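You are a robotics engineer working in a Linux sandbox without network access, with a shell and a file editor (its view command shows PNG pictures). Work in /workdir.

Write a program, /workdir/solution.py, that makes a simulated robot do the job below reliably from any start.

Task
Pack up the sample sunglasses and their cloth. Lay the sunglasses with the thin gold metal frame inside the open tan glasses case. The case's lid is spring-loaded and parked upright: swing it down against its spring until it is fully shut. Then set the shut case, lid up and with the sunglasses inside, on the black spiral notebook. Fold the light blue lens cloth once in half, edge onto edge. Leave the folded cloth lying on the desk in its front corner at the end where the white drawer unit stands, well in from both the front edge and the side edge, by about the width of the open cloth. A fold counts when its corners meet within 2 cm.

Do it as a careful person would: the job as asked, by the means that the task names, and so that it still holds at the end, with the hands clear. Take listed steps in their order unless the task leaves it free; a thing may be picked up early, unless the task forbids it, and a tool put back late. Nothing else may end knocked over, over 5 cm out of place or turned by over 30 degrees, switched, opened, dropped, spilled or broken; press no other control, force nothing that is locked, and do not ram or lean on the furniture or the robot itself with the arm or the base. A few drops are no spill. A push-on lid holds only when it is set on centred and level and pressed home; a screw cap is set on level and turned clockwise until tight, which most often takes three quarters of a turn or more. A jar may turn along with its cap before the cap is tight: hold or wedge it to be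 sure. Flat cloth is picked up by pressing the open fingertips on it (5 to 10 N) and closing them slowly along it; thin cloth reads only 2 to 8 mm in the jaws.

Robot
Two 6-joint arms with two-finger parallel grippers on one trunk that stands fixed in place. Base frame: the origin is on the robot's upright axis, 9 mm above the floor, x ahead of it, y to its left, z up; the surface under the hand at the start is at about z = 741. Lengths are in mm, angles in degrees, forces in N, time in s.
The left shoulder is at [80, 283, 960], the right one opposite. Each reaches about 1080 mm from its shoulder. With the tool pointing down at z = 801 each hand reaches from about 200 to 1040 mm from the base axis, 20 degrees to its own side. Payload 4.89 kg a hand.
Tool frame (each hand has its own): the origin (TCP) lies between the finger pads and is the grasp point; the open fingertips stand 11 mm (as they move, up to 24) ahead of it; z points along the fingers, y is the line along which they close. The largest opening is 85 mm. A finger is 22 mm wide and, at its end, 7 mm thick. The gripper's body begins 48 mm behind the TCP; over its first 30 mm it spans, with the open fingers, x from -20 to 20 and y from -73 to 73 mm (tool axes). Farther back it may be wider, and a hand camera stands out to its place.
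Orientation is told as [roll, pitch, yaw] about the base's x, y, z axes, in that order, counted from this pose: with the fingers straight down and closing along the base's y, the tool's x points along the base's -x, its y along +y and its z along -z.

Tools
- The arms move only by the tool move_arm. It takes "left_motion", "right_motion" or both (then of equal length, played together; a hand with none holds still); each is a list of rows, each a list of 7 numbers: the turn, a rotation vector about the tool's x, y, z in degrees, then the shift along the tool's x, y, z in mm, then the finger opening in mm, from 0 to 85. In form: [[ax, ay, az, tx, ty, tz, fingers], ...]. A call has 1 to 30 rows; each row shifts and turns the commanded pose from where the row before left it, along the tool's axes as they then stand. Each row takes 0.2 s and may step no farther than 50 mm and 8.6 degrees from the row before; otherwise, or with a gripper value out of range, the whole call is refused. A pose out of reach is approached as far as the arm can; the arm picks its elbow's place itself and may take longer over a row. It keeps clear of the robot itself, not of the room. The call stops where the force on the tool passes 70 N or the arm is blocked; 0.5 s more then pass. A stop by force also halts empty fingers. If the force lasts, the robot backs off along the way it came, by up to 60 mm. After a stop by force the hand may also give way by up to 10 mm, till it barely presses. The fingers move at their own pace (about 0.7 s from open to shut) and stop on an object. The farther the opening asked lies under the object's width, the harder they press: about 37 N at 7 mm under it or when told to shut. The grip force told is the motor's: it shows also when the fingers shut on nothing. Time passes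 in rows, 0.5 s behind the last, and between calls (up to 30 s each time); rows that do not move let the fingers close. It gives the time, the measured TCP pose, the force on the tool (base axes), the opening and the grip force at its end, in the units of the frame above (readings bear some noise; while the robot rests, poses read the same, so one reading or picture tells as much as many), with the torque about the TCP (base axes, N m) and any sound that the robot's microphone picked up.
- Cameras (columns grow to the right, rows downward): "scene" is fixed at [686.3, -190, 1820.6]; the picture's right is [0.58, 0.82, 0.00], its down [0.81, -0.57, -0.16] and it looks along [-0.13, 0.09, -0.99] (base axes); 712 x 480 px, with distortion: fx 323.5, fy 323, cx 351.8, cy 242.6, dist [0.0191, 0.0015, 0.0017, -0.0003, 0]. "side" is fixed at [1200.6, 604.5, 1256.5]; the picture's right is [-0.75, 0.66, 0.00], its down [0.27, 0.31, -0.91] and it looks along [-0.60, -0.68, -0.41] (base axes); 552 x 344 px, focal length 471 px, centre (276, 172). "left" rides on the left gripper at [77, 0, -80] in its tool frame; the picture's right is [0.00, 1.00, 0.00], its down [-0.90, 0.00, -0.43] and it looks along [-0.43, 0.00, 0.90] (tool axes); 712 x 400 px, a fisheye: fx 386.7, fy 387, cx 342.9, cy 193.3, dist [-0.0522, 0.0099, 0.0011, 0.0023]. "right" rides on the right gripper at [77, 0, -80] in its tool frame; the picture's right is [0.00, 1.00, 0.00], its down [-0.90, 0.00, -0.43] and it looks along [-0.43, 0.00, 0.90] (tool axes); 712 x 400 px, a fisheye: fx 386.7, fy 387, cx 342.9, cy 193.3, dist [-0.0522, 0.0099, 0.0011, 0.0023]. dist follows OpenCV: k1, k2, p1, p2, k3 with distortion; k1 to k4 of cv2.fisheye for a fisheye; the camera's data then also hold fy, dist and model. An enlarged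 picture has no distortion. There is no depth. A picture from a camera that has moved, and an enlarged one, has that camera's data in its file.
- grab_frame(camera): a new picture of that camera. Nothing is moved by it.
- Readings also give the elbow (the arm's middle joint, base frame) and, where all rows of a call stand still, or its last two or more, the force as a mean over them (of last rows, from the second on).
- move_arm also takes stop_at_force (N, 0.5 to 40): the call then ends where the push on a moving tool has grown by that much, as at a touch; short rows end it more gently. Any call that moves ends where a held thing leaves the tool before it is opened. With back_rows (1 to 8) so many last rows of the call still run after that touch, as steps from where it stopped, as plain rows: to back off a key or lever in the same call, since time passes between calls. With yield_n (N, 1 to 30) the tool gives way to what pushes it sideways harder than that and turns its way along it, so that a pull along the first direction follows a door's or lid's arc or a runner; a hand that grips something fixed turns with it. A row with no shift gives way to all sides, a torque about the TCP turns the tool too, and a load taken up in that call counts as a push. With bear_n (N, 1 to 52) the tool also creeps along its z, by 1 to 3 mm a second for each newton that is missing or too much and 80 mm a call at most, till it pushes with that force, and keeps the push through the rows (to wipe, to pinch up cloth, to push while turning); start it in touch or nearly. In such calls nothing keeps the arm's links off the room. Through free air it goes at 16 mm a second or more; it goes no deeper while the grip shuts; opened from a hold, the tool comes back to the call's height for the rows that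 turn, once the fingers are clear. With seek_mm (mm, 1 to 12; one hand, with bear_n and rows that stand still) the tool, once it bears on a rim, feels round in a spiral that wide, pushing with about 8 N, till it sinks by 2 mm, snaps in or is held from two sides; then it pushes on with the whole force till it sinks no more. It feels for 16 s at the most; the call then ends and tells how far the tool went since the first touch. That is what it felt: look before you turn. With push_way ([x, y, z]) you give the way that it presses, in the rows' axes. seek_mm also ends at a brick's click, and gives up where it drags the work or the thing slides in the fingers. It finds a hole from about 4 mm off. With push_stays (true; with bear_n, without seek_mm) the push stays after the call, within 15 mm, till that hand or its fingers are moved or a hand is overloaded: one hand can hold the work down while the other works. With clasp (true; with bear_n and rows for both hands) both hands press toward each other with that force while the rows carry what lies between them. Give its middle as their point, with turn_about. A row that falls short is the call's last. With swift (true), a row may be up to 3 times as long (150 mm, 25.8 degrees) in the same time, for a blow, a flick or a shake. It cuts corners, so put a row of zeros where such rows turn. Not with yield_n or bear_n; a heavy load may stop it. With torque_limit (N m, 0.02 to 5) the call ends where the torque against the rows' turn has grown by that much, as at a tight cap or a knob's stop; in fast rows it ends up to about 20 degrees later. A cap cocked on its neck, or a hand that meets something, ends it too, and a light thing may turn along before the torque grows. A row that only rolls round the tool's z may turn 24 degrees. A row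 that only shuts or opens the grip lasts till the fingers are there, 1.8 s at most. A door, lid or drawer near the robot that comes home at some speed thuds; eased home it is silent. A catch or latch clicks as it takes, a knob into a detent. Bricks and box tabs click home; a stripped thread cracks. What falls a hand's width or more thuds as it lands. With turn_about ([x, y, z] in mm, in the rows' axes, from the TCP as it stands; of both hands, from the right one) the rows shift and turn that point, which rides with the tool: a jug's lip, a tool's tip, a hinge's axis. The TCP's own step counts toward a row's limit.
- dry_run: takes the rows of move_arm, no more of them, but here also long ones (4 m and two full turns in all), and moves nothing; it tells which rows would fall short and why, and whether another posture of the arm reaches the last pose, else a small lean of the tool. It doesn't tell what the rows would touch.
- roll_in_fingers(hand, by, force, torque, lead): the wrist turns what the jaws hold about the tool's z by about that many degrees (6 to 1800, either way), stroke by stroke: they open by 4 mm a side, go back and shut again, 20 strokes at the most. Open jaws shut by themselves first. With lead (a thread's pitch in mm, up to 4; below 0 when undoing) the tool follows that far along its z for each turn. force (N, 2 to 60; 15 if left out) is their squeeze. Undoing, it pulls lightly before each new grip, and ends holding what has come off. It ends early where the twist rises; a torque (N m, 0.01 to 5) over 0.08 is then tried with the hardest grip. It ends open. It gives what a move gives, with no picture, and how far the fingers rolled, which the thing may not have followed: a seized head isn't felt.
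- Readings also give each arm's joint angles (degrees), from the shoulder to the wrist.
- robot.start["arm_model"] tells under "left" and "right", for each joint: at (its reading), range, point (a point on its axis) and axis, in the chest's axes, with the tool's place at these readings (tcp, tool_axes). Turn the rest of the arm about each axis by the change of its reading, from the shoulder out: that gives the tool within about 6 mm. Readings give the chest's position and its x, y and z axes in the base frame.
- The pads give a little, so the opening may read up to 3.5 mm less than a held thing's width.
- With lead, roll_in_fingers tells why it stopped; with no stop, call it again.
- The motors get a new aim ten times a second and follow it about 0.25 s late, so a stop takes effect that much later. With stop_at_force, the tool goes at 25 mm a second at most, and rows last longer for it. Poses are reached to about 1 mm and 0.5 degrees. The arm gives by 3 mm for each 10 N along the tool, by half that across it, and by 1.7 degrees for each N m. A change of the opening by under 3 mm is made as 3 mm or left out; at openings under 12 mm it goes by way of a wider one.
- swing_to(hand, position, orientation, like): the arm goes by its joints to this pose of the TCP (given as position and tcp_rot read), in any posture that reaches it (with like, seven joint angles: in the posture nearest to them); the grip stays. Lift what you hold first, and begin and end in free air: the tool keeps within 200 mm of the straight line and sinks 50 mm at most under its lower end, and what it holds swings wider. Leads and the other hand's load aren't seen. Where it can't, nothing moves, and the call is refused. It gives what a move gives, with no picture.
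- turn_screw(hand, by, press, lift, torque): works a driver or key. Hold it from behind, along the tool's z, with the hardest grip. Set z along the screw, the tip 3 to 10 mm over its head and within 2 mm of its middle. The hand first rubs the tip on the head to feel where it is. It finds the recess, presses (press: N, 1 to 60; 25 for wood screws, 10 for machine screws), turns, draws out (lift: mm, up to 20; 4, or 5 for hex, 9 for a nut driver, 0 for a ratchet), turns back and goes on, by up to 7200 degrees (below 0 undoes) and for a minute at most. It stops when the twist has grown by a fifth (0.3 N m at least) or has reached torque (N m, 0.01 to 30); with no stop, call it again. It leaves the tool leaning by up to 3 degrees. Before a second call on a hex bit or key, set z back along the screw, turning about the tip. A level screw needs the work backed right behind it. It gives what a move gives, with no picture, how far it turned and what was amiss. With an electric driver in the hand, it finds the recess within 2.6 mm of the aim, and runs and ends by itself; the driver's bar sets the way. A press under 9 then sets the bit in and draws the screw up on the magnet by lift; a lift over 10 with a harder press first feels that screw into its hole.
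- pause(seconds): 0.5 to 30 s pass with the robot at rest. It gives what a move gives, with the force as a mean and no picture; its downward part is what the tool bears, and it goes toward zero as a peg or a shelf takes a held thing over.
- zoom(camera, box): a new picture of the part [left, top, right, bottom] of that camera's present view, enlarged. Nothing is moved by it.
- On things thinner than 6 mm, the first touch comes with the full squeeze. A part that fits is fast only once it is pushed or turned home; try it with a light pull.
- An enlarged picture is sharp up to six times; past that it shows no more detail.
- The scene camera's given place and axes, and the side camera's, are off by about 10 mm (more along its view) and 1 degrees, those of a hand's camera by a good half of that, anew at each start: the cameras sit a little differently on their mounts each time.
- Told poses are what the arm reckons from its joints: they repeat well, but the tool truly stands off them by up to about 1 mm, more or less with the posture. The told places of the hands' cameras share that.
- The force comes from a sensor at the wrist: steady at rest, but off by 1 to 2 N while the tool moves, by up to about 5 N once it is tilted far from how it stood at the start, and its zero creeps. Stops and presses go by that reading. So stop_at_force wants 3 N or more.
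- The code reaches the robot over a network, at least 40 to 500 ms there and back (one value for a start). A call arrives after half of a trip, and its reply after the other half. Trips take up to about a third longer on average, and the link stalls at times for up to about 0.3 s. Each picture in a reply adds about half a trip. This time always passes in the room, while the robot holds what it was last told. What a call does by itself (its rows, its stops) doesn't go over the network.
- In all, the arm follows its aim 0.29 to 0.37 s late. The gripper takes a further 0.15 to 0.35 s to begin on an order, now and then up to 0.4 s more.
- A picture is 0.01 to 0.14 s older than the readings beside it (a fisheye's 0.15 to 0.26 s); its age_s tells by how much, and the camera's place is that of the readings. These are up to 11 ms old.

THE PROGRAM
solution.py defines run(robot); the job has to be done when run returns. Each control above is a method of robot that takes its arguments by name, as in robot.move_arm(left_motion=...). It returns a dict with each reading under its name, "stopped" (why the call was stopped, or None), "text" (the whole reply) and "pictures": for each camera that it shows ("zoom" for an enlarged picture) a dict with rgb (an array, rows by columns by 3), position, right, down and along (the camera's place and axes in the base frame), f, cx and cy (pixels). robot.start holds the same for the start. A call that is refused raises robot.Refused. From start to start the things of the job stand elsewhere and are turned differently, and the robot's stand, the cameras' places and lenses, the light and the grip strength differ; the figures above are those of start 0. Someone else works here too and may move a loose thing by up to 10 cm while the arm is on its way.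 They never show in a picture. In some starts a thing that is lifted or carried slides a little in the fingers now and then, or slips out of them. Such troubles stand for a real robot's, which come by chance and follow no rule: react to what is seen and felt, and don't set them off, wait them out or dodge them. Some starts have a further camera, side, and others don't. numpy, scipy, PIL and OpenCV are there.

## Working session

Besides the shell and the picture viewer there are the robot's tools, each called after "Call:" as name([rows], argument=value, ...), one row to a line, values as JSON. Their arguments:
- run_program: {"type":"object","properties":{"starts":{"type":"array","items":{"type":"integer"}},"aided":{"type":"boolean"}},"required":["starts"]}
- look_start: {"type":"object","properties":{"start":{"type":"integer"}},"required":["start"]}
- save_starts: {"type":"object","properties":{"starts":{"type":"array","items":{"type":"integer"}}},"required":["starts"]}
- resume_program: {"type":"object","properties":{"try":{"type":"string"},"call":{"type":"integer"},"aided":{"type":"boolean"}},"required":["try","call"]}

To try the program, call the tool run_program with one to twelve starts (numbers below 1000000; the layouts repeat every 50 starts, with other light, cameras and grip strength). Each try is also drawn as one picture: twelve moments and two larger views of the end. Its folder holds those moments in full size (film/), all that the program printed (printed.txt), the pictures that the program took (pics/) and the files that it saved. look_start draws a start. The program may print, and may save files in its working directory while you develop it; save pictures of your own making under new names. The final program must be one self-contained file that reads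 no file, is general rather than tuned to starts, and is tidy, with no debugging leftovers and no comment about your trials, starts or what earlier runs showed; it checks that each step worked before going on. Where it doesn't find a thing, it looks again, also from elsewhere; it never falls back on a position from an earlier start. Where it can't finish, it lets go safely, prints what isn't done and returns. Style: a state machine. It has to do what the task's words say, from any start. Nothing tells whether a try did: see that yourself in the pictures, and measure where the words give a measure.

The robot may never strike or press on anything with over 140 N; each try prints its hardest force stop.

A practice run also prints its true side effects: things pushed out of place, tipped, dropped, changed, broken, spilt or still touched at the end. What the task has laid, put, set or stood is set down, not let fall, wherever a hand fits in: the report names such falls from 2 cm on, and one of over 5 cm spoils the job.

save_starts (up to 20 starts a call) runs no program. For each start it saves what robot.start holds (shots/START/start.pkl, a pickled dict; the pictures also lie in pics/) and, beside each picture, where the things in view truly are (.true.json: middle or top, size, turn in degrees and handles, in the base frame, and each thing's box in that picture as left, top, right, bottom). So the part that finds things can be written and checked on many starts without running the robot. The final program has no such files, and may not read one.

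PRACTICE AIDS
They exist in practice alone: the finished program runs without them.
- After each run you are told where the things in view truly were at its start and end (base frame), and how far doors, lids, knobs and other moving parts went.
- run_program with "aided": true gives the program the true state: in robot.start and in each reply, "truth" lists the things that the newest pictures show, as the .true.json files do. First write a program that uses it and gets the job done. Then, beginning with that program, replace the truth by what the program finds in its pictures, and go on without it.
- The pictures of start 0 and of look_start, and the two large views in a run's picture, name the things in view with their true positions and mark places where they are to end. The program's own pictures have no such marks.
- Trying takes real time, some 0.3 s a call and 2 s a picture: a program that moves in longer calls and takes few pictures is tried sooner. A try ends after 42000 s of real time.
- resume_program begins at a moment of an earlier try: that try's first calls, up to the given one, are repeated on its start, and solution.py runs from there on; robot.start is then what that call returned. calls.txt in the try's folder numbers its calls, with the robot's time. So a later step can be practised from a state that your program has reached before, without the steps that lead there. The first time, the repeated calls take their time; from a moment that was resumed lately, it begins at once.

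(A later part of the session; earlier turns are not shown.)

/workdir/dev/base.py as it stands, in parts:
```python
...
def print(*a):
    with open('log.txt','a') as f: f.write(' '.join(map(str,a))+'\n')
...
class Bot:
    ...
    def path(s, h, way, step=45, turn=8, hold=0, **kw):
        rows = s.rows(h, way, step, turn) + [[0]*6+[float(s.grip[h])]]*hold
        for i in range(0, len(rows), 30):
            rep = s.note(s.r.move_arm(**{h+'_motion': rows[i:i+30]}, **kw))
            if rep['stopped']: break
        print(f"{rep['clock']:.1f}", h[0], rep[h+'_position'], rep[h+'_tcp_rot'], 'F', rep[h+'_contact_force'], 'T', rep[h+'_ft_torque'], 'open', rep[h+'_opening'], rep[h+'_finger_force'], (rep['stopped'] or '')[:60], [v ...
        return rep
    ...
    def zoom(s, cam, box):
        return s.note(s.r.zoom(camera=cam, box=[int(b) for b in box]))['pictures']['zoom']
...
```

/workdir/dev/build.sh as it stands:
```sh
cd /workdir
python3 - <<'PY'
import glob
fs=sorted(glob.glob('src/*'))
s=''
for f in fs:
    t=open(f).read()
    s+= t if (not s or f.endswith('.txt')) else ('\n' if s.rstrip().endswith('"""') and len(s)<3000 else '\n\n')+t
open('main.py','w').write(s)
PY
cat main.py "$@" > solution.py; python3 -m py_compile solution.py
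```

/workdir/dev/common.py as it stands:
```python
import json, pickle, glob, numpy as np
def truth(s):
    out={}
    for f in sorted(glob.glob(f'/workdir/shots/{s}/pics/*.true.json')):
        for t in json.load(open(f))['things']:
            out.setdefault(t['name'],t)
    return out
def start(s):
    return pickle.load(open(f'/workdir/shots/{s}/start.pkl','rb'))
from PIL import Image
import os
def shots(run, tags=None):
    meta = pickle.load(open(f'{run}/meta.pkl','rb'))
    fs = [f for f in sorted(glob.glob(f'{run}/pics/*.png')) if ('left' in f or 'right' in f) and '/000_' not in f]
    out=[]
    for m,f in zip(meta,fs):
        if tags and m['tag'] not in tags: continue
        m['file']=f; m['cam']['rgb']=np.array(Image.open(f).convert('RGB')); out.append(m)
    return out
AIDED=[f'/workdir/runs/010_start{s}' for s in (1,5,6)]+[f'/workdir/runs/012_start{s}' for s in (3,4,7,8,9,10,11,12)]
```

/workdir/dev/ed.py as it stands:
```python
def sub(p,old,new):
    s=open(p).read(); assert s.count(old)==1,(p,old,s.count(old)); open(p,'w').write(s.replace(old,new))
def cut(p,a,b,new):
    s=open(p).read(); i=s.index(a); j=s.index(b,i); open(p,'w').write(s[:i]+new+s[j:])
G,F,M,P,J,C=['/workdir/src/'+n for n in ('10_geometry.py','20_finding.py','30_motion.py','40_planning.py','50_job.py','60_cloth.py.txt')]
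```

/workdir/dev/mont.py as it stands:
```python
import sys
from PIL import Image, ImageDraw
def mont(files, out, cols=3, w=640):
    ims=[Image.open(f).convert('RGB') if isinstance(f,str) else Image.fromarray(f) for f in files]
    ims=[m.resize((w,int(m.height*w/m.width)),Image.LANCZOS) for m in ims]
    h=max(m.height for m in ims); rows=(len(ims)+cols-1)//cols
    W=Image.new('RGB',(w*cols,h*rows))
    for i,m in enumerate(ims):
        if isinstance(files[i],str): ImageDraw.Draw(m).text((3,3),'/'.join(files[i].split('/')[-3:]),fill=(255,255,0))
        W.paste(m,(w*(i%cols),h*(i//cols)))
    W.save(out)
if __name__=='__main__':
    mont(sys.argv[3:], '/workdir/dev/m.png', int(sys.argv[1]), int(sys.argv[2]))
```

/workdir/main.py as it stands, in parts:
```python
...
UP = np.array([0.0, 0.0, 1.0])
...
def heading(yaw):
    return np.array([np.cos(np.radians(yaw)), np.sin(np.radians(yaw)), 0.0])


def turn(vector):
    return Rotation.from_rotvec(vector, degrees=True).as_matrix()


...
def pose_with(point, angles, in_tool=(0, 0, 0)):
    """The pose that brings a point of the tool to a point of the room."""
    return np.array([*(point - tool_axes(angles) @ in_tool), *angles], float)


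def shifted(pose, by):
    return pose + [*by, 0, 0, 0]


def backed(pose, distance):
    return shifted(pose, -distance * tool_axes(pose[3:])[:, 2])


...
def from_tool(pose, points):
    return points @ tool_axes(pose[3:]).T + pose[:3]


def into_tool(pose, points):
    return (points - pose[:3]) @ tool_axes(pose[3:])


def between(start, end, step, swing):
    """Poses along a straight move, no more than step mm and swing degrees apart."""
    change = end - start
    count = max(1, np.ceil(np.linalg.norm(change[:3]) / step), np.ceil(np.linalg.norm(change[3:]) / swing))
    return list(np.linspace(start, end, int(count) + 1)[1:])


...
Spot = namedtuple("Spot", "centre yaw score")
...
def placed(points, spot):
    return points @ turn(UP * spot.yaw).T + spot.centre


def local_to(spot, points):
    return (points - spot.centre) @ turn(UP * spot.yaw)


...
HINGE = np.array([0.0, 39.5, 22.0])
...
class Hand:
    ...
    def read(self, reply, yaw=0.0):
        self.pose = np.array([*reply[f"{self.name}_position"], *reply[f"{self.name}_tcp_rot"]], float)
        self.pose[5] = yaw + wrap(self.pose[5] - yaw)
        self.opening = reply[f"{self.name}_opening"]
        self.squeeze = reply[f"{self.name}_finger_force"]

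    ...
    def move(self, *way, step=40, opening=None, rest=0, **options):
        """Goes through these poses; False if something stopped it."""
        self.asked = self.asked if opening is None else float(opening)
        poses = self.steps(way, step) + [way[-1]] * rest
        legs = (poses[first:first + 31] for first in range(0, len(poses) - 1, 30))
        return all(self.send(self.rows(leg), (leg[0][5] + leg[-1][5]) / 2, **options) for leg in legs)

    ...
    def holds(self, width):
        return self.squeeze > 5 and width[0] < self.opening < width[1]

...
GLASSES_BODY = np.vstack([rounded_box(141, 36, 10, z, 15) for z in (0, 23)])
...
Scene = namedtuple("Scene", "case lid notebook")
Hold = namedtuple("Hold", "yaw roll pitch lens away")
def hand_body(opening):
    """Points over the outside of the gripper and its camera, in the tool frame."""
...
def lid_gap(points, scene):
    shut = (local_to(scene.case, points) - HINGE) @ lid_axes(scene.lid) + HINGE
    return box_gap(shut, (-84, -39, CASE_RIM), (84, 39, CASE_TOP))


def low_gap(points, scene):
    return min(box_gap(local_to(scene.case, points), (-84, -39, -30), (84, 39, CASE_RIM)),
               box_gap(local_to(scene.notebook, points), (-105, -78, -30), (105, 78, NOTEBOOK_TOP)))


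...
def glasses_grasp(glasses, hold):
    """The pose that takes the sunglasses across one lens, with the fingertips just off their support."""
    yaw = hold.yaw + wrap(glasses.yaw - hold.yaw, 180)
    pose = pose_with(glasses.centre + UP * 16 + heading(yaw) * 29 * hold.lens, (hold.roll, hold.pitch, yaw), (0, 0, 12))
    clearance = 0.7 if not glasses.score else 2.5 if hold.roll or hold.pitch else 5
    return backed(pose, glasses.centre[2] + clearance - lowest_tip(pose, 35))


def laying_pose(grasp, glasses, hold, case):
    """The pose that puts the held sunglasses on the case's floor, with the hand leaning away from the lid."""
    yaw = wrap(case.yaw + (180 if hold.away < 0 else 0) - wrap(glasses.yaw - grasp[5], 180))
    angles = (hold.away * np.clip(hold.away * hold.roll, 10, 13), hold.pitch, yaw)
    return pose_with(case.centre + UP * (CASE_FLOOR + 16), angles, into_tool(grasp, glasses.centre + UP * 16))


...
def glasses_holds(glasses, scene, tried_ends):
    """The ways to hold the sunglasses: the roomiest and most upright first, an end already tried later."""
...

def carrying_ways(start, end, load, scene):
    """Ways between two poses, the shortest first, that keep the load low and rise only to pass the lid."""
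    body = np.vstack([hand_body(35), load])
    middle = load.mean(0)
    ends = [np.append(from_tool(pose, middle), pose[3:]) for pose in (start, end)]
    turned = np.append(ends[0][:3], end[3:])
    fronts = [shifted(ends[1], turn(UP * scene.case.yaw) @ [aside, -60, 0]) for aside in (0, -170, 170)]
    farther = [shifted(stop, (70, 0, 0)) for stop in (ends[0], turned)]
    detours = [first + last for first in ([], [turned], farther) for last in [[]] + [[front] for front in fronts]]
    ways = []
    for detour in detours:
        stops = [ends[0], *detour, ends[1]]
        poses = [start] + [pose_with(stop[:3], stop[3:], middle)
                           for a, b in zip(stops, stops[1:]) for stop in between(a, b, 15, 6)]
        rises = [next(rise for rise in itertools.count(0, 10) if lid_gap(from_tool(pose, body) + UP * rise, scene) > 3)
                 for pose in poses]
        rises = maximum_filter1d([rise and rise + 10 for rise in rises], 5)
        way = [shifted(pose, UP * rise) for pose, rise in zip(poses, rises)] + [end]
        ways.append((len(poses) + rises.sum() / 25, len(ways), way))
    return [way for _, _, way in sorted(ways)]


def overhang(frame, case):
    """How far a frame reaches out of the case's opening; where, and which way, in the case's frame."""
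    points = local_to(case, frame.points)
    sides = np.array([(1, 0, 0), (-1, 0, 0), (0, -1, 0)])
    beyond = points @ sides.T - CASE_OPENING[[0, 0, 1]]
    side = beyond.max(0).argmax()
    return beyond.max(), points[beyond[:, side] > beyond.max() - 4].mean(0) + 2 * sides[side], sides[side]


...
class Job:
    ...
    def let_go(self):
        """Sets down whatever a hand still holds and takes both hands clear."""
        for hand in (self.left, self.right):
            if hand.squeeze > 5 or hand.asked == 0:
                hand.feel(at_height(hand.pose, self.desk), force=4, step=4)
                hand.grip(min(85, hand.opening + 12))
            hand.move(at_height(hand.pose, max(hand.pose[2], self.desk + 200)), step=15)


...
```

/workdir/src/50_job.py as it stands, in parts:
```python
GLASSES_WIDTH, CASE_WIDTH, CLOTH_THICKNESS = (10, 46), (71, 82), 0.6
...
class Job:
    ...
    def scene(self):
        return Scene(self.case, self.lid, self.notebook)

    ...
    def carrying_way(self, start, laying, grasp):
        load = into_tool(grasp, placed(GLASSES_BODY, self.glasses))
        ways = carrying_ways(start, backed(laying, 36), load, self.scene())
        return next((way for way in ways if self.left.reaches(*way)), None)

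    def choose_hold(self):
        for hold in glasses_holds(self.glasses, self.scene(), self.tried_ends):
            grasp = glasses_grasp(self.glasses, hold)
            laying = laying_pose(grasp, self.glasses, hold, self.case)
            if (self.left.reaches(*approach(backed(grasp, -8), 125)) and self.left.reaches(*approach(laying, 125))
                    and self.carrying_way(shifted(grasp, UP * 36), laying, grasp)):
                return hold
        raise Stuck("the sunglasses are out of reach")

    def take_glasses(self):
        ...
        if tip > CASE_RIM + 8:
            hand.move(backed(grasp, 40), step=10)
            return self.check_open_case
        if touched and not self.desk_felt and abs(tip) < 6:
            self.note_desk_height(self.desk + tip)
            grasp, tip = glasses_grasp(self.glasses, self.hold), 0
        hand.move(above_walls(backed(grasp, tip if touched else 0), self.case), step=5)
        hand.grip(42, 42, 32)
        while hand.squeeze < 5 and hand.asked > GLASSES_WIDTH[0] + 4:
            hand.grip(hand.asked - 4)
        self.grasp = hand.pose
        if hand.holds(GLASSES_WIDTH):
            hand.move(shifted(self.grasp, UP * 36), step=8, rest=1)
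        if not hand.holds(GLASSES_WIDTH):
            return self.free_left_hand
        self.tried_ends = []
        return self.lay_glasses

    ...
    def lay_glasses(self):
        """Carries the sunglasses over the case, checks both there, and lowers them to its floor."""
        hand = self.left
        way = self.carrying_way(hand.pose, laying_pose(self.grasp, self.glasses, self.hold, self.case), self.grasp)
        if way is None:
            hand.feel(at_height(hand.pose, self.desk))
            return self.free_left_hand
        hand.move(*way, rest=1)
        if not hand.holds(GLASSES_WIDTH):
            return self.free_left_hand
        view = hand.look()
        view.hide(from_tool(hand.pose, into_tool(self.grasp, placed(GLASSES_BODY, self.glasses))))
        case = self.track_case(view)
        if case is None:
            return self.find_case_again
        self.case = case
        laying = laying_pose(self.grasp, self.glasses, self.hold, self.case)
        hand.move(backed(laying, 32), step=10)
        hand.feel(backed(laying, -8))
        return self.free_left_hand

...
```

View /workdir/runs/037_start7000/film.png

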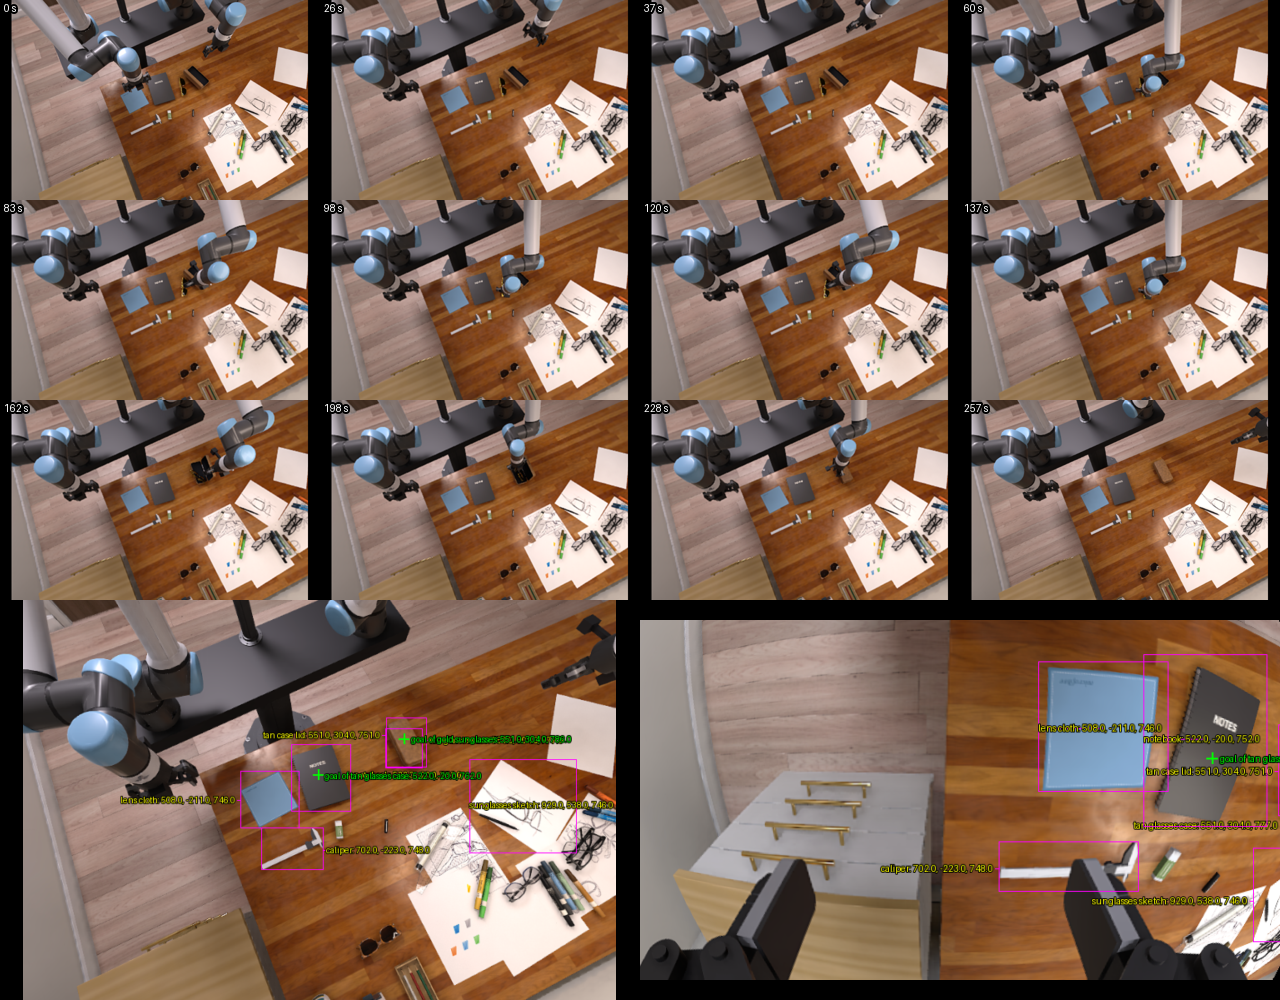

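```bash
cd /workdir && grep -n "" runs/037_start7000/calls.txt | sed -n 72,96p | cut -c1-100; grep -h -B3 "STATE lay_glasses" runs/0[123]*/log.txt | grep -o "open [0-9.]* [0-9.]*" | sort -k3 -n | awk '{printf "%s/%s ", $2,$3}'; echo; grep -h -B3 "STATE set_case" runs/0[123]*/log.txt | grep -o "open [0-9.]* [0-9.]*" | sort -k3 -n | awk '{printf "%s/%s ", $2,$3}'; echo;  grep -h "held thing" runs/*/log.txt | cut -c1-200; ls runs/037_start7000/pics | grep left.png | tr '\n' ' '
```

```text
72:72 137.9 s move_arm
73:73 145.1 s move_arm
74:74 147.2 s move_arm
75:75 147.5 s dry_run
76:76 151.2 s move_arm
77:77 153.4 s move_arm
78:78 155.4 s move_arm
79:79 156.9 s move_arm
80:80 157.9 s move_arm
81:81 159.8 s move_arm
82:82 160.0 s grab_frame
83:83 161.7 s move_arm
84:84 162.0 s grab_frame
85:85 162.6 s dry_run
86:86 162.8 s dry_run
87:87 163.1 s dry_run
88:88 165.5 s move_arm
89:89 170.2 s move_arm
90:90 171.2 s move_arm
91:91 174.3 s move_arm
92:92 175.3 s move_arm
93:93 178.0 s move_arm
94:94 184.4 s move_arm
95:95 186.5 s move_arm
96:96 188.6 s move_arm
54.2/0.0 54.3/0.0 54.5/0.0 54.5/0.0 54.5/0.0 54.3/0.1 54.3/0.1 54.5/0.1 24.1/0.2 54.4/0.2 25.2/0.5 32.6/1.1 34.4/3.3 30.0/4.0 35.1/5.4 35.5/5.4 24.9/14.9 24.9/15.1 34.4/15.7 35.7/16.1 35.6/16.4 34.4/16.5 34.0/16.6 34.4/16.6 35.6/16.8 35.3/17.0 35.6/17.0 35.6/17.2 33.9/17.3 34.4/17.3 34.5/17.3 34.8/17.3 35.5/17.3 35.6/17.3 35.6/17.4 33.9/17.5 35.3/17.5 35.6/17.5 35.6/17.5 34.0/17.6 34.0/17.6 35.6/17.6 35.6/17.6 35.6/17.7 34.5/17.8 35.3/17.8 34.5/17.9 24.1/18.1 34.4/18.1 31.1/18.2 34.4/18.2 34.5/18.2 35.2/18.2 24.1/18.3 35.7/18.4 34.4/18.5 34.4/18.5 35.5/18.6 35.2/18.7 29.3/19.2 36.0/19.8 36.0/19.8 34.5/20.0 34.0/20.1 34.0/20.2 35.1/20.2 27.2/20.3 34.4/20.7 34.4/20.8 25.5/21.7 21.1/24.3 21.2/26.9 
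85.2/0.0 85.2/0.0 85.3/0.0 85.3/0.0 84.7/0.1 84.9/0.1 85.1/0.1 85.3/0.1 84.8/0.2 77.2/16.6 77.2/16.7 76.8/18.4 76.8/18.6 77.1/22.7 77.1/23.3 77.2/24.5 76.8/24.7 77.2/24.7 76.8/25.0 77.3/30.0 77.3/30.3 77.2/35.2 77.2/35.7 76.8/36.3 76.8/36.6 76.9/41.8 76.9/42.8 
31.8 l [525.4, 233.0, 893.4] [-9.4, 0.2, 39.1] F [-0.1, 0.5, 1.1] T [-0.05, 0.01, -0.01] open 19.1 0.0 stopped in row 9 (left hand): the held thing left the tool;  
31.8 l [455.1, 363.3, 881.4] [-0.2, 0.1, 28.9] F [0.0, 0.4, -0.1] T [-0.06, 0.01, -0.01] open 18.9 0.1 stopped in row 6 (left hand): the held thing left the tool;  
  78.7 l [502.3, 484.6, 817.4] [-9.9, 0.1, 43.0] F [0.6, -0.2, -0.4] open 22.8 0.1  stopped in row 18 (left hand): the held thing left the tool; the comma
  62.5 l [431.9, 297.6, 817.3] [-5.1, -0.3, 63.7] F [-0.3, 0.7, -0.2] open 32.0 0.2  stopped in row 8 (left hand): the held thing left the tool; the comman
  101.0 l [440.9, 278.7, 787.5] [-11.8, -0.3, 10.7] F [0.0, 0.0, 2.6] open 19.6 0.0  stopped in row 4 (left hand): the held thing left the tool; the comman
  103.5 l [441.0, 278.8, 788.0] [-11.7, -0.3, 10.7] F [-0.1, -0.6, 1.7] open 16.5 1.0  stopped in row 4 (left hand): the held thing left the tool; the comman
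  122.4 l [446.5, 551.0, 783.7] [0.0, -0.6, -85.1] F [-0.1, -0.1, 2.0] open 13.2 13.3  stopped in row 4 (left hand): the held thing left the tool; the comman
  212.2 l [469.7, 559.8, 783.1] [-0.1, 0.3, -82.0] F [0.3, -0.5, 0.3] open 18.9 0.1  stopped in row 4 (left hand): the held thing left the tool; the comman
  214.1 l [469.6, 559.9, 782.7] [-0.1, 0.3, -82.0] F [0.3, -0.5, 0.0] open 21.9 0.1  stopped in row 4 (left hand): the held thing left the tool; the comman
  300.1 l [498.4, 565.6, 783.1] [0.2, -0.2, -89.7] F [0.2, -0.5, 0.1] open 27.9 0.1  stopped in row 6 (left hand): the held thing left the tool; the comman
  303.8 l [498.2, 566.0, 783.2] [0.1, 0.0, -89.7] F [0.3, -0.6, 0.2] open 27.3 0.1  stopped in row 4 (left hand): the held thing left the tool; the comman
  305.5 l [498.3, 566.3, 783.7] [0.0, 0.1, -89.7] F [0.8, -0.9, 2.9] open 22.8 0.1  stopped in row 4 (left hand): the held thing left the tool; the comman
  308.0 l [498.5, 566.2, 785.4] [-0.2, 0.2, -89.6] F [0.0, -0.8, 2.0] open 15.9 0.1  stopped in row 4 (left hand): the held thing left the tool; the comman
  353.1 l [504.2, 579.3, 782.5] [0.1, -0.1, -74.2] F [0.3, -0.5, 0.4] open 30.0 0.0  stopped in row 4 (left hand): the held thing left the tool; the comman
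  356.2 l [503.0, 578.6, 785.8] [-0.4, 0.1, -73.9] F [-1.4, -2.8, 5.7] open 11.1 6.2  stopped in row 4 (left hand): the held thing left the tool; the comman
  103.7 l [515.5, 381.2, 812.4] [-10.1, -0.1, 62.8] F [0.9, 0.2, 2.3] open 22.4 18.0 {'stop_at_force': 3} stopped in row 13 (left hand): the held thing left the tool; the comma
  59.5 l [430.6, 377.8, 814.1] [-5.3, -0.4, 34.7] F [0.0, -0.1, -0.2] open 32.5 0.1  stopped in row 11 (left hand): the held thing left the tool; the comma
  70.3 l [464.1, 455.2, 811.7] [-7.8, 0.2, 47.0] F [-0.8, -1.4, 0.7] open 31.8 0.0  stopped in row 13 (left hand): the held thing left the tool; the comma
  105.8 l [458.9, 419.2, 816.4] [0.3, 0.0, 24.5] F [-0.6, -0.9, 0.0] open 25.5 21.7  stopped in row 4 (left hand): the held thing left the tool; the comman
000_left.png 011_left.png 014_left.png 016_left.png 017_left.png 020_left.png 023_left.png 025_left.png 028_left.png 033_left.png 036_left.png 050_left.png 053_left.png 058_left.png 061_left.png 075_left.png 078_left.png 083_left.png 086_left.png 102_left.png 105_left.png 122_left.png 131_left.png 134_left.png 142_left.png 144_left.png 146_left.png 149_left.png 151_left.png 153_left.png 155_left.png 
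```

```bash
cd /workdir && cat > solution.py <<'E'
def run(robot):
    r=robot.zoom(camera="scene", box=[380,110,540,250])
E
```

```text
(no output)
```

Call:
resume_program(try="037_start7000", call=76, aided=true)

```text
start 7000: the program ran to its end; ended at 152 s after 1 calls; force stops 0; side effects: tan case tipped; gold sunglasses is still touched; gold sunglasses right temple is still touched; gold sunglasses left temple is still touched; picture: runs/038_start7000/film.png
truly, at the start (base frame, mm): gold sunglasses middle [586.0, 128.0, 762.0], turned 158.0 degrees; tan case top [567.0, 251.0, 748.0], turned -165.0 degrees; tan case lid middle [583.0, 192.0, 804.0], turned to 100.0 degrees (shut 0.0, open 100.0); tan glasses case middle [567.0, 251.0, 757.0], turned -165.0 degrees; notebook middle [522.0, -20.0, 752.0], turned 80.0 degrees; lens cloth middle [508.0, -211.0, 746.0], its own corners [[432.0, -138.0, 746.0], [435.0, -288.0, 746.0], [585.0, -284.0, 746.0], [581.0, -134.0, 746.0]], 100% lying open; desk right corner top [508.0, -216.0, 746.0], turned -92.0 degrees; gold sunglasses outer arm middle [570.0, 120.0, 749.0], turned to 1.2 degrees (shut 0.0, open 86.0); caliper slide middle [708.0, -156.0, 749.0], slid to 0.0 (shut 0.0, open 150.0); gold sunglasses inner arm middle [594.0, 113.0, 753.0], turned to -0.0 degrees (shut 0.0, open 86.0); caliper middle [702.0, -223.0, 748.0], turned -92.0 degrees; eraser middle [716.0, -50.0, 752.0], turned -22.0 degrees; black felt pen cap middle [778.0, 96.0, 753.0], turned -123.0 degrees; ruler roller middle [902.0, 195.0, 755.0], turned to 0.1 degrees (shut 0.0, open 360.0)
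truly, at the end (base frame, mm): gold sunglasses middle [570.0, 255.0, 805.0], turned -156.0 degrees; tan case top [563.0, 359.0, 789.0], turned 167.0 degrees; tan case lid middle [545.0, 282.0, 764.0], turned to 100.0 degrees (shut 0.0, open 100.0); tan glasses case middle [561.0, 351.0, 794.0], turned 167.0 degrees; notebook middle [522.0, -20.0, 752.0], turned 80.0 degrees; lens cloth middle [508.0, -211.0, 746.0], its own corners [[432.0, -138.0, 746.0], [435.0, -288.0, 746.0], [585.0, -284.0, 746.0], [581.0, -134.0, 746.0]], 100% lying open; desk right corner top [508.0, -216.0, 746.0], turned -92.0 degrees; gold sunglasses inner arm middle [587.0, 249.0, 798.0], turned to -0.0 degrees (shut 0.0, open 86.0); gold sunglasses outer arm middle [565.0, 236.0, 793.0], turned to 1.3 degrees (shut 0.0, open 86.0); black felt pen cap middle [778.0, 96.0, 753.0], turned -123.0 degrees; ruler roller middle [902.0, 195.0, 755.0], turned to 0.1 degrees (shut 0.0, open 360.0); rolling ruler middle [920.0, 204.0, 756.0], turned -63.0 degrees; eraser middle [716.0, -50.0, 752.0], turned -22.0 degrees; black felt pen middle [937.0, 435.0, 751.0], turned -51.0 degrees; sports frame study sheet middle [976.0, 244.0, 746.0], its own corners [[837.0, 353.0, 747.0], [835.0, 137.0, 746.0], [1115.0, 135.0, 746.0], [1116.0, 351.0, 746.0]], 100% lying open; caliper middle [702.0, -223.0, 748.0], turned -92.0 degrees
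truly, parts that move: tan case lid turns from 0 (shut) to 100 (open) degrees: 100 at the start, 100 to 100 on the way, 100 at the end; gold sunglasses outer arm turns from 0 (shut) to 86 (open) degrees: 1.2 at the start, 1.2 to 1.4 on the way, 1.3 at the end; caliper slide slides from 0 (shut) to 150 (open) mm: 0 at the start, 0 to 0 on the way, 0 at the end; gold sunglasses inner arm turns from 0 (shut) to 86 (open) degrees: -0 at the start, -0 to -0 on the way, -0 at the end; ruler roller turns from 0 (shut) to 360 (open) degrees: 0.1 at the start, 0.1 to 0.1 on the way, 0.1 at the end
```

```bash
cd /workdir && python3 dev/mont.py 3 500 runs/038_start7000/pics/*zoom*.png runs/037_start7000/pics/{086,102,105,131,142}_left.png
```

```text
(no output)
```

View /workdir/dev/m.png

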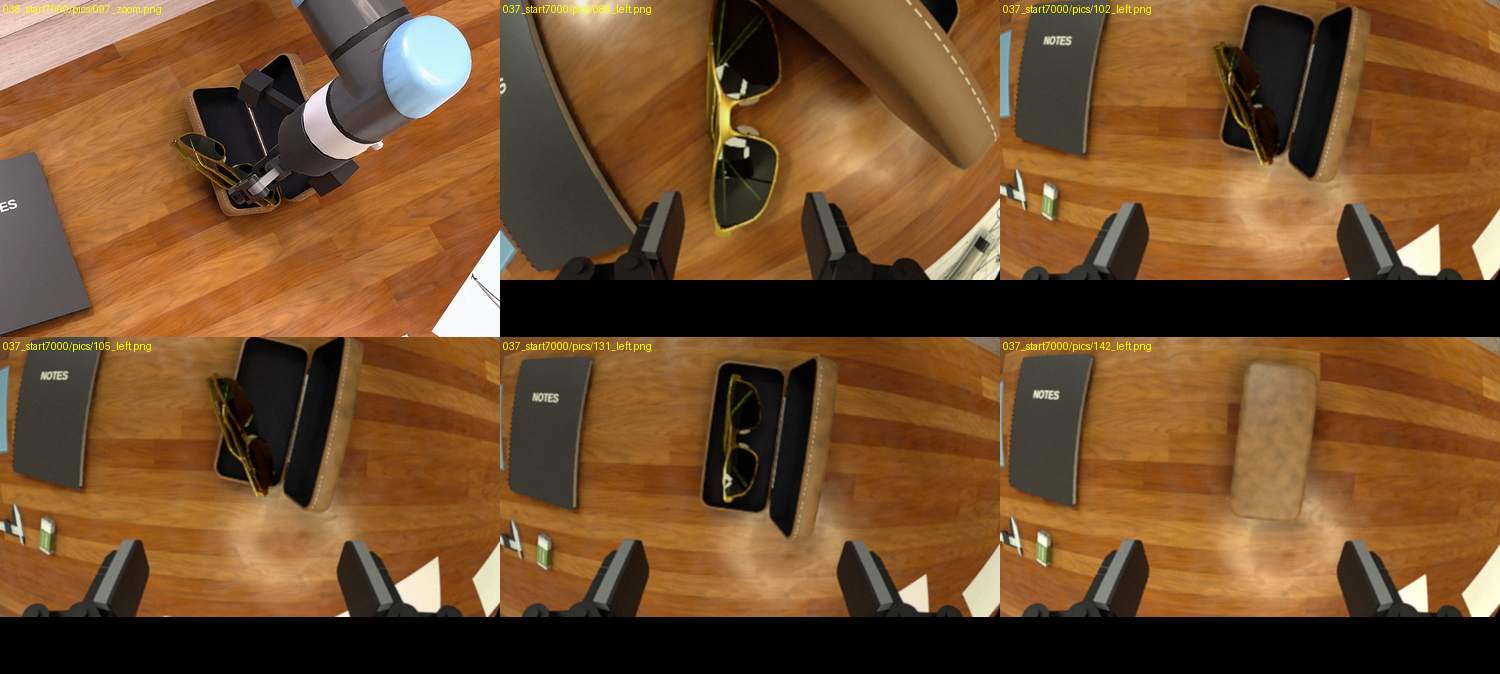

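```bash
cd /workdir && cat > dev/t18.py <<'E'
exec(open('/workdir/dev/lib.py').read())
np.set_printoptions(precision=0)
z=746.7
case=Spot(np.array([567.9,250.8,z]),-164.7,1); gl=Spot(np.array([614.2,146.7,z]),142.8,1); nb=Spot(np.array([522.6,-14.6,z]),170,1)
sc=Scene(case,100,nb); hold=Hold(-37,0,12,1,-1); grasp=np.array([639.0,128.0,772.9,-0.3,11.6,-37.3]); st=np.array([638.9,127.8,809.1,-0.3,11.9,-37.3])
load=into_tool(grasp,placed(GLASSES_BODY,gl))
w=carrying_ways(st,backed(laying_pose(grasp,gl,hold,case),36),load,sc)[0]
for p in [st]+w: print(p, '%.0f %.0f'%(lid_gap(from_tool(p,load),sc),lid_gap(from_tool(p,hand_body(35)),sc)), '%.0f'%(from_tool(p,load)[:,2].min()-z))
E
python3 dev/t18.py
```

```text
[639. 128. 809.  -0.  12. -37.] -11 27 36
[639. 128. 889.  -0.  12. -37.] 17 45 116
[636. 143. 889.  -1.  12. -31.] 17 33 116
[634. 159. 889.  -2.  12. -26.] 17 27 116
[630. 174. 890.  -4.  12. -20.] 17 22 115
[627. 190. 890.  -5.  12. -14.] 16 18 115
[623. 206. 890.  -6.  12.  -8.] 16 22 115
[618. 222. 890.  -7.  12.  -2.] 18 25 115
[613. 238. 890.  -8.  12.   4.] 20 24 115
[608. 254. 890.  -9.  12.   9.] 30 30 115
[603. 270. 890. -10.  12.  15.] 43 42 114
[603. 270. 810. -10.  12.  15.] 26 23 34
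```

```bash
cd /workdir && python3 - <<'E'
exec(open('dev/ed.py').read())
sub(P,"def carrying_ways(",'''def lifting_way(grasp, glasses, scene):
    """The way up from a grasp; sunglasses close behind the lid are first drawn out from under it."""
    body = placed(GLASSES_BODY, glasses)
    column = np.vstack([body + UP * rise for rise in range(0, 110, 10)])

    def cost(shift):
        cramped = max(0, 10 - lid_gap(column + shift, scene)) + max(0, -low_gap(body + shift, scene)) / 2
        return 10 * cramped + np.linalg.norm(shift)

    if local_to(scene.case, glasses.centre)[1] < HINGE[1] or not cost(np.zeros(3)):
        return [shifted(grasp, UP * 36)]
    aside = min((heading(scene.case.yaw + angle) * reach for angle in range(0, 181, 30) for reach in range(5, 60, 5)), key=cost)
    return [shifted(grasp, aside + UP * rise) for rise in (3, 3, 36)]


def carrying_ways(''')
sub(J,"self.carrying_way(shifted(grasp, UP * 36), laying, grasp)","self.carrying_way(lifting_way(grasp, self.glasses, self.scene())[-1], laying, grasp)")
sub(J,"hand.move(shifted(self.grasp, UP * 36), step=8, rest=1)","hand.move(*lifting_way(self.grasp, self.glasses, self.scene()), step=8, rest=1)")
sub(J,"while hand.squeeze < 5 and","while hand.squeeze < 7 and")
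sub(M,"return self.squeeze > 5 and width[0]","return (self.squeeze > 2 or self.opening > self.asked + 1.5) and width[0]")
sub(J,"""        hand.move(*way, rest=1)
        if not hand.holds(GLASSES_WIDTH):
            return self.free_left_hand
""","""        arrived = hand.move(*way, rest=1)
        if not hand.holds(GLASSES_WIDTH):
            return self.free_left_hand
        if not arrived:
            return self.lay_glasses
""")
sub(C,"if hand.squeeze > 5 or hand.asked == 0:","if hand.holds((CLOTH_THICKNESS, 85)):")
E
bash dev/build.sh dev/hooks.py; grep -h "INHAND gold" runs/0[12]*/log.txt | sed 's/.*sunglasses//' | awk '{print $NF}' | sort -n | uniq -c | awk '{printf "%s×%s ",$2,$1}'; echo
cat > dev/t19.py <<'E'
exec(open('/workdir/dev/lib.py').read())
np.set_printoptions(precision=0)
out=[]
for s in range(40):
    T=truth(s); z=T['notebook']['foot_top_z'][0]
    sp=lambda n,a=0: Spot(np.array([*T[n]['centre'][:2],z]),T[n]['yaw']+a,1)
    gl,case,nb=sp('gold sunglasses'),sp('tan glasses case'),sp('notebook',90); sc=Scene(case,100,nb)
    h=glasses_holds(gl,sc,[])[0]; g=glasses_grasp(gl,h); lw=lifting_way(g,gl,sc)
    load=into_tool(g,placed(GLASSES_BODY,gl))
    w=carrying_ways(lw[-1],backed(laying_pose(g,gl,h,case),36),load,sc)[0]
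    fine=[q for a,b in zip([g]+lw+w,lw+w) for q in between(a,b,4,2)]
    body=np.vstack([load,hand_body(35)])
    out.append('%d:%s gap %.0f h %.0f'%(s,(lw[0]-g)[:2] if len(lw)>1 else '',min(lid_gap(from_tool(p,body),sc) for p in fine),max(p[2] for p in w)-g[2]))
print('; '.join(out))
E
python3 dev/t19.py
```

```text
1×23 2×28 7×6 8×1 10×2 11×7 12×1 13×1 81×3 85×1 95×2 104×1 155×1 156×2 159×5 160×2 161×3 162×2 165×2 166×1 176×1 177×2 
0:[ 11. -11.] gap 11 h 117; 1: gap 23 h 38; 2: gap 23 h 38; 3: gap 23 h 38; 4: gap 23 h 38; 5: gap 23 h 38; 6: gap 23 h 38; 7: gap 23 h 38; 8: gap 23 h 38; 9: gap 23 h 38; 10: gap 23 h 38; 11: gap 23 h 38; 12: gap 23 h 38; 13: gap 23 h 38; 14: gap 23 h 38; 15: gap 23 h 38; 16: gap 23 h 38; 17: gap 23 h 38; 18: gap 23 h 38; 19: gap 19 h 38; 20: gap 16 h 118; 21: gap 23 h 38; 22: gap 23 h 38; 23: gap 23 h 38; 24: gap 23 h 38; 25: gap 6 h 38; 26: gap 21 h 38; 27: gap 23 h 38; 28: gap 23 h 38; 29: gap 23 h 38; 30: gap 23 h 38; 31: gap 23 h 38; 32: gap 23 h 38; 33: gap 12 h 38; 34: gap 23 h 38; 35: gap 23 h 38; 36: gap 15 h 118; 37: gap 23 h 38; 38: gap 23 h 38; 39: gap 23 h 38
```

```bash
cd /workdir && python3 - <<'E'
exec(open('dev/ed.py').read())
cut(P,"def carrying_ways(","def overhang(",'''def carrying_ways(start, end, load, scene):
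    """Ways between two poses that pass the lid: round it if they can, else over it. Low, short ones come first."""
    body = np.vstack([hand_body(35), load])
    middle = load.mean(0)
    margin = np.clip(min(lid_gap(from_tool(pose, body), scene) for pose in (start, end)) - 1, 3, 9)
    ends = [np.append(from_tool(pose, middle), pose[3:]) for pose in (start, end)]
    turned = np.append(ends[0][:3], end[3:])

    def beside(x, y):
        return shifted(ends[1], turn(UP * scene.case.yaw) @ [x, y, 0])

    firsts = [[], [turned], [shifted(stop, (70, 0, 0)) for stop in (ends[0], turned)]]
    lasts = [[]] + [[beside(x, -60)] for x in (0, -170, 170)]
    detours = [first + last for first in firsts for last in lasts]
    detours += [[beside(x, 125), beside(x, -15)] for x in (-175, 175, -215, 215)]
    ways = []
    for detour in detours:
        stops = [ends[0], *detour, ends[1]]
        poses = [start] + [pose_with(stop[:3], stop[3:], middle)
                           for a, b in zip(stops, stops[1:]) for stop in between(a, b, 15, 6)]
        rises = [next(rise for rise in itertools.count(0, 10) if lid_gap(points + UP * rise, scene) > margin)
                 for points in (from_tool(pose, body) for pose in poses)]
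        rises = maximum_filter1d([rise and rise + 10 for rise in rises], 5)
        way = [shifted(pose, UP * rise) for pose, rise in zip(poses, rises)] + [end]
        ways.append((len(poses) + rises.sum() / 12, len(ways), way))
    return [way for _, _, way in sorted(ways)]


''')
E
bash dev/build.sh dev/hooks.py; sed -i "s/h %.0f'%(/h %.0f n %d'%(/; s/-g\[2\]))/-g[2],len(w)))/" dev/t19.py; time python3 dev/t19.py
```

```text
0:[ 11. -11.] gap 13 h 37 n 37; 1: gap 23 h 38 n 23; 2: gap 23 h 38 n 22; 3: gap 23 h 38 n 17; 4: gap 23 h 38 n 16; 5: gap 23 h 38 n 14; 6: gap 23 h 38 n 26; 7: gap 23 h 38 n 16; 8: gap 23 h 38 n 23; 9: gap 23 h 38 n 16; 10: gap 23 h 38 n 15; 11: gap 23 h 38 n 17; 12: gap 23 h 38 n 26; 13: gap 23 h 38 n 14; 14: gap 23 h 38 n 32; 15: gap 23 h 38 n 13; 16: gap 23 h 38 n 30; 17: gap 23 h 38 n 18; 18: gap 23 h 38 n 16; 19: gap 19 h 38 n 30; 20: gap 20 h 38 n 37; 21: gap 23 h 38 n 15; 22: gap 23 h 38 n 14; 23: gap 23 h 38 n 15; 24: gap 23 h 38 n 34; 25: gap 16 h 38 n 31; 26: gap 21 h 38 n 30; 27: gap 23 h 38 n 16; 28: gap 23 h 38 n 22; 29: gap 23 h 38 n 26; 30: gap 23 h 38 n 20; 31: gap 23 h 38 n 18; 32: gap 23 h 38 n 20; 33: gap 12 h 38 n 29; 34: gap 23 h 38 n 17; 35: gap 23 h 38 n 18; 36: gap 20 h 38 n 35; 37: gap 23 h 38 n 12; 38: gap 23 h 38 n 13; 39: gap 23 h 38 n 16
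real	0m3.927s
user	0m4.095s
sys	0m0.028s
```

```bash
cd /workdir && python3 - <<'E'
import glob,re,sys,numpy as np
sys.path.insert(0,'dev')
from common import truth
for r in sorted(glob.glob('runs/0[1-9]*/log.txt')):
    L=open(r).read()
    if 'STATE survey' not in L: continue
    s=int(r.split('start')[1].split('/')[0]); T=truth(s%50)
    for nm,tn,upto in (('gold sunglasses','gold sunglasses','STATE lay|STATE free'),('open case','tan glasses case','STATE lay'),('notebook','notebook','STATE take_case')):
        part=re.split(upto,L)[0]
        for m in re.findall(r'find %s \[([^\]]*)\]'%nm,part):
            p=np.array(m.split(),float); d=np.linalg.norm(p[:2]-T[tn]['centre'][:2])
            if d>12: print(r,nm,p,T[tn]['centre'])
E
cat dev/stop_lid.py; cat dev/drops.py dev/d1.py
```

```text
runs/024_start1/log.txt open case [504.4 440.1 755.9] [493.0, 446.0, 766.0]
runs/024_start1/log.txt open case [508.5 438.  755.9] [493.0, 446.0, 766.0]
runs/024_start1/log.txt open case [515.2 433.7 755.9] [493.0, 446.0, 766.0]
runs/024_start1/log.txt open case [518.6 431.3 755.9] [493.0, 446.0, 766.0]
runs/024_start1/log.txt open case [531.2 424.1 755.9] [493.0, 446.0, 766.0]
runs/024_start1/log.txt open case [531.3 423.8 755.9] [493.0, 446.0, 766.0]
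runs/024_start1/log.txt open case [531.2 424.1 755.9] [493.0, 446.0, 766.0]
runs/024_start1/log.txt open case [531.2 424.2 755.9] [493.0, 446.0, 766.0]
runs/024_start29/log.txt open case [501.1 334.4 759.3] [483.0, 315.0, 769.0]
runs/024_start29/log.txt open case [518.1 352.2 759.3] [483.0, 315.0, 769.0]
runs/024_start29/log.txt open case [536.4 369.3 759.3] [483.0, 315.0, 769.0]
runs/024_start29/log.txt open case [536.3 369.4 759.3] [483.0, 315.0, 769.0]
runs/024_start29/log.txt open case [554.8 385.  759.3] [483.0, 315.0, 769.0]
runs/024_start29/log.txt open case [573.4 400.4 759.3] [483.0, 315.0, 769.0]
runs/024_start29/log.txt open case [593.8 415.  759.3] [483.0, 315.0, 769.0]
runs/024_start29/log.txt open case [593.8 415.1 759.3] [483.0, 315.0, 769.0]
def _redirect(job, state): return None if state == job.take_case else state
def _tg(job):
    t=_T['gold sunglasses']; c=_T['tan glasses case']; cs=Spot(job.on_desk(c['centre']),c['yaw'],0)
    return '%s yaw %.0f tilt %s z %s arms %s %s'%(local_to(cs,np.array(t['centre'])),wrap(t['yaw']-c['yaw']),t['tilt'],np.array(t['foot_top_z'])-job.desk,_T['gold sunglasses outer arm']['now'],_T['gold sunglasses inner arm']['now'])
_n=[0]; _start=[None]
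def _first(job):
    _start[0]=min(POS,key=lambda s:np.abs(np.array(POS[s])-job.left.pose[:3]).sum()); return job.survey
def _redirect(job,state):
    if state==job.lay_glasses and not _n[0]: return _drop(job)
    if _n[0] and _state[0]=='check_open_case': _log('RESULT ->',state.__name__,_tg(job))
    return state
def _drop(job):
    x,y,a=DROPS[_start[0]]; _n[0]+=1; h=job.left
    cs=Spot(placed(np.array([x,y,0]),job.case),job.case.yaw+a,0)
    p=laying_pose(job.grasp,job.glasses,job.hold,cs)
    h.move(*job.carrying_way(h.pose,laying_pose(job.grasp,job.glasses,job.hold,job.case),job.grasp))
    p[5]=h.pose[5]+wrap(p[5]-h.pose[5])
    h.move(shifted(p,UP*34),step=15,rest=1); h.grip(h.opening+3.2)
    _log('RESULT drop',(x,y,a),_tg(job))
    return job.free_left_hand
DROPS=dict(zip([29,30,31,32,33,35,37,38,39,1],[(22,0,0),(0,-24,0),(-35,-10,8),(15,-18,-15),(-55,0,0),(0,-32,0),(20,-38,10),(0,-46,0),(90,-20,20),(-30,-58,0)]))
```

```bash
cd /workdir && ls && ls src dev && wc -l src/* && cat dev/build.sh
```

```text
__pycache__
dev
main.py
pics
runs
shots
solution.py
src
start0
dev:
base.py
build.sh
cal.pkl
cdrops.py
cl.sh
common.py
cp.py
crop.py
d1.py
d2.py
drops.py
e1.py
e2.py
e3.py
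e4.py
e5.py
e6.py
e7.py
ed.py
hooks.py
last.sh
lib.py
m.png
m2.png
m_scene.png
mkresume.py
mont.py
pos.py
rep.py
stop_lid.py
t1.py
t10.py
t11.py
t12.py
t13.py
t14.py
t15.py
t16.py
t17.py
t18.py
t19.py
t2.py
t3.py
t4.py
t5.py
t6.py
t7.py
t8.py
t9.py
x1.py
x2.py
xr.py

src:
10_geometry.py
20_finding.py
30_motion.py
40_planning.py
50_job.py
60_cloth.py.txt
  191 src/10_geometry.py
  316 src/20_finding.py
   68 src/30_motion.py
  174 src/40_planning.py
  386 src/50_job.py
  130 src/60_cloth.py.txt
 1265 total
cd /workdir
python3 - <<'PY'
import glob
fs=sorted(glob.glob('src/*'))
s=''
for f in fs:
    t=open(f).read()
    s+= t if (not s or f.endswith('.txt')) else ('\n' if s.rstrip().endswith('"""') and len(s)<3000 else '\n\n')+t
open('main.py','w').write(s)
PY
cat main.py "$@" > solution.py; python3 -m py_compile solution.py
```

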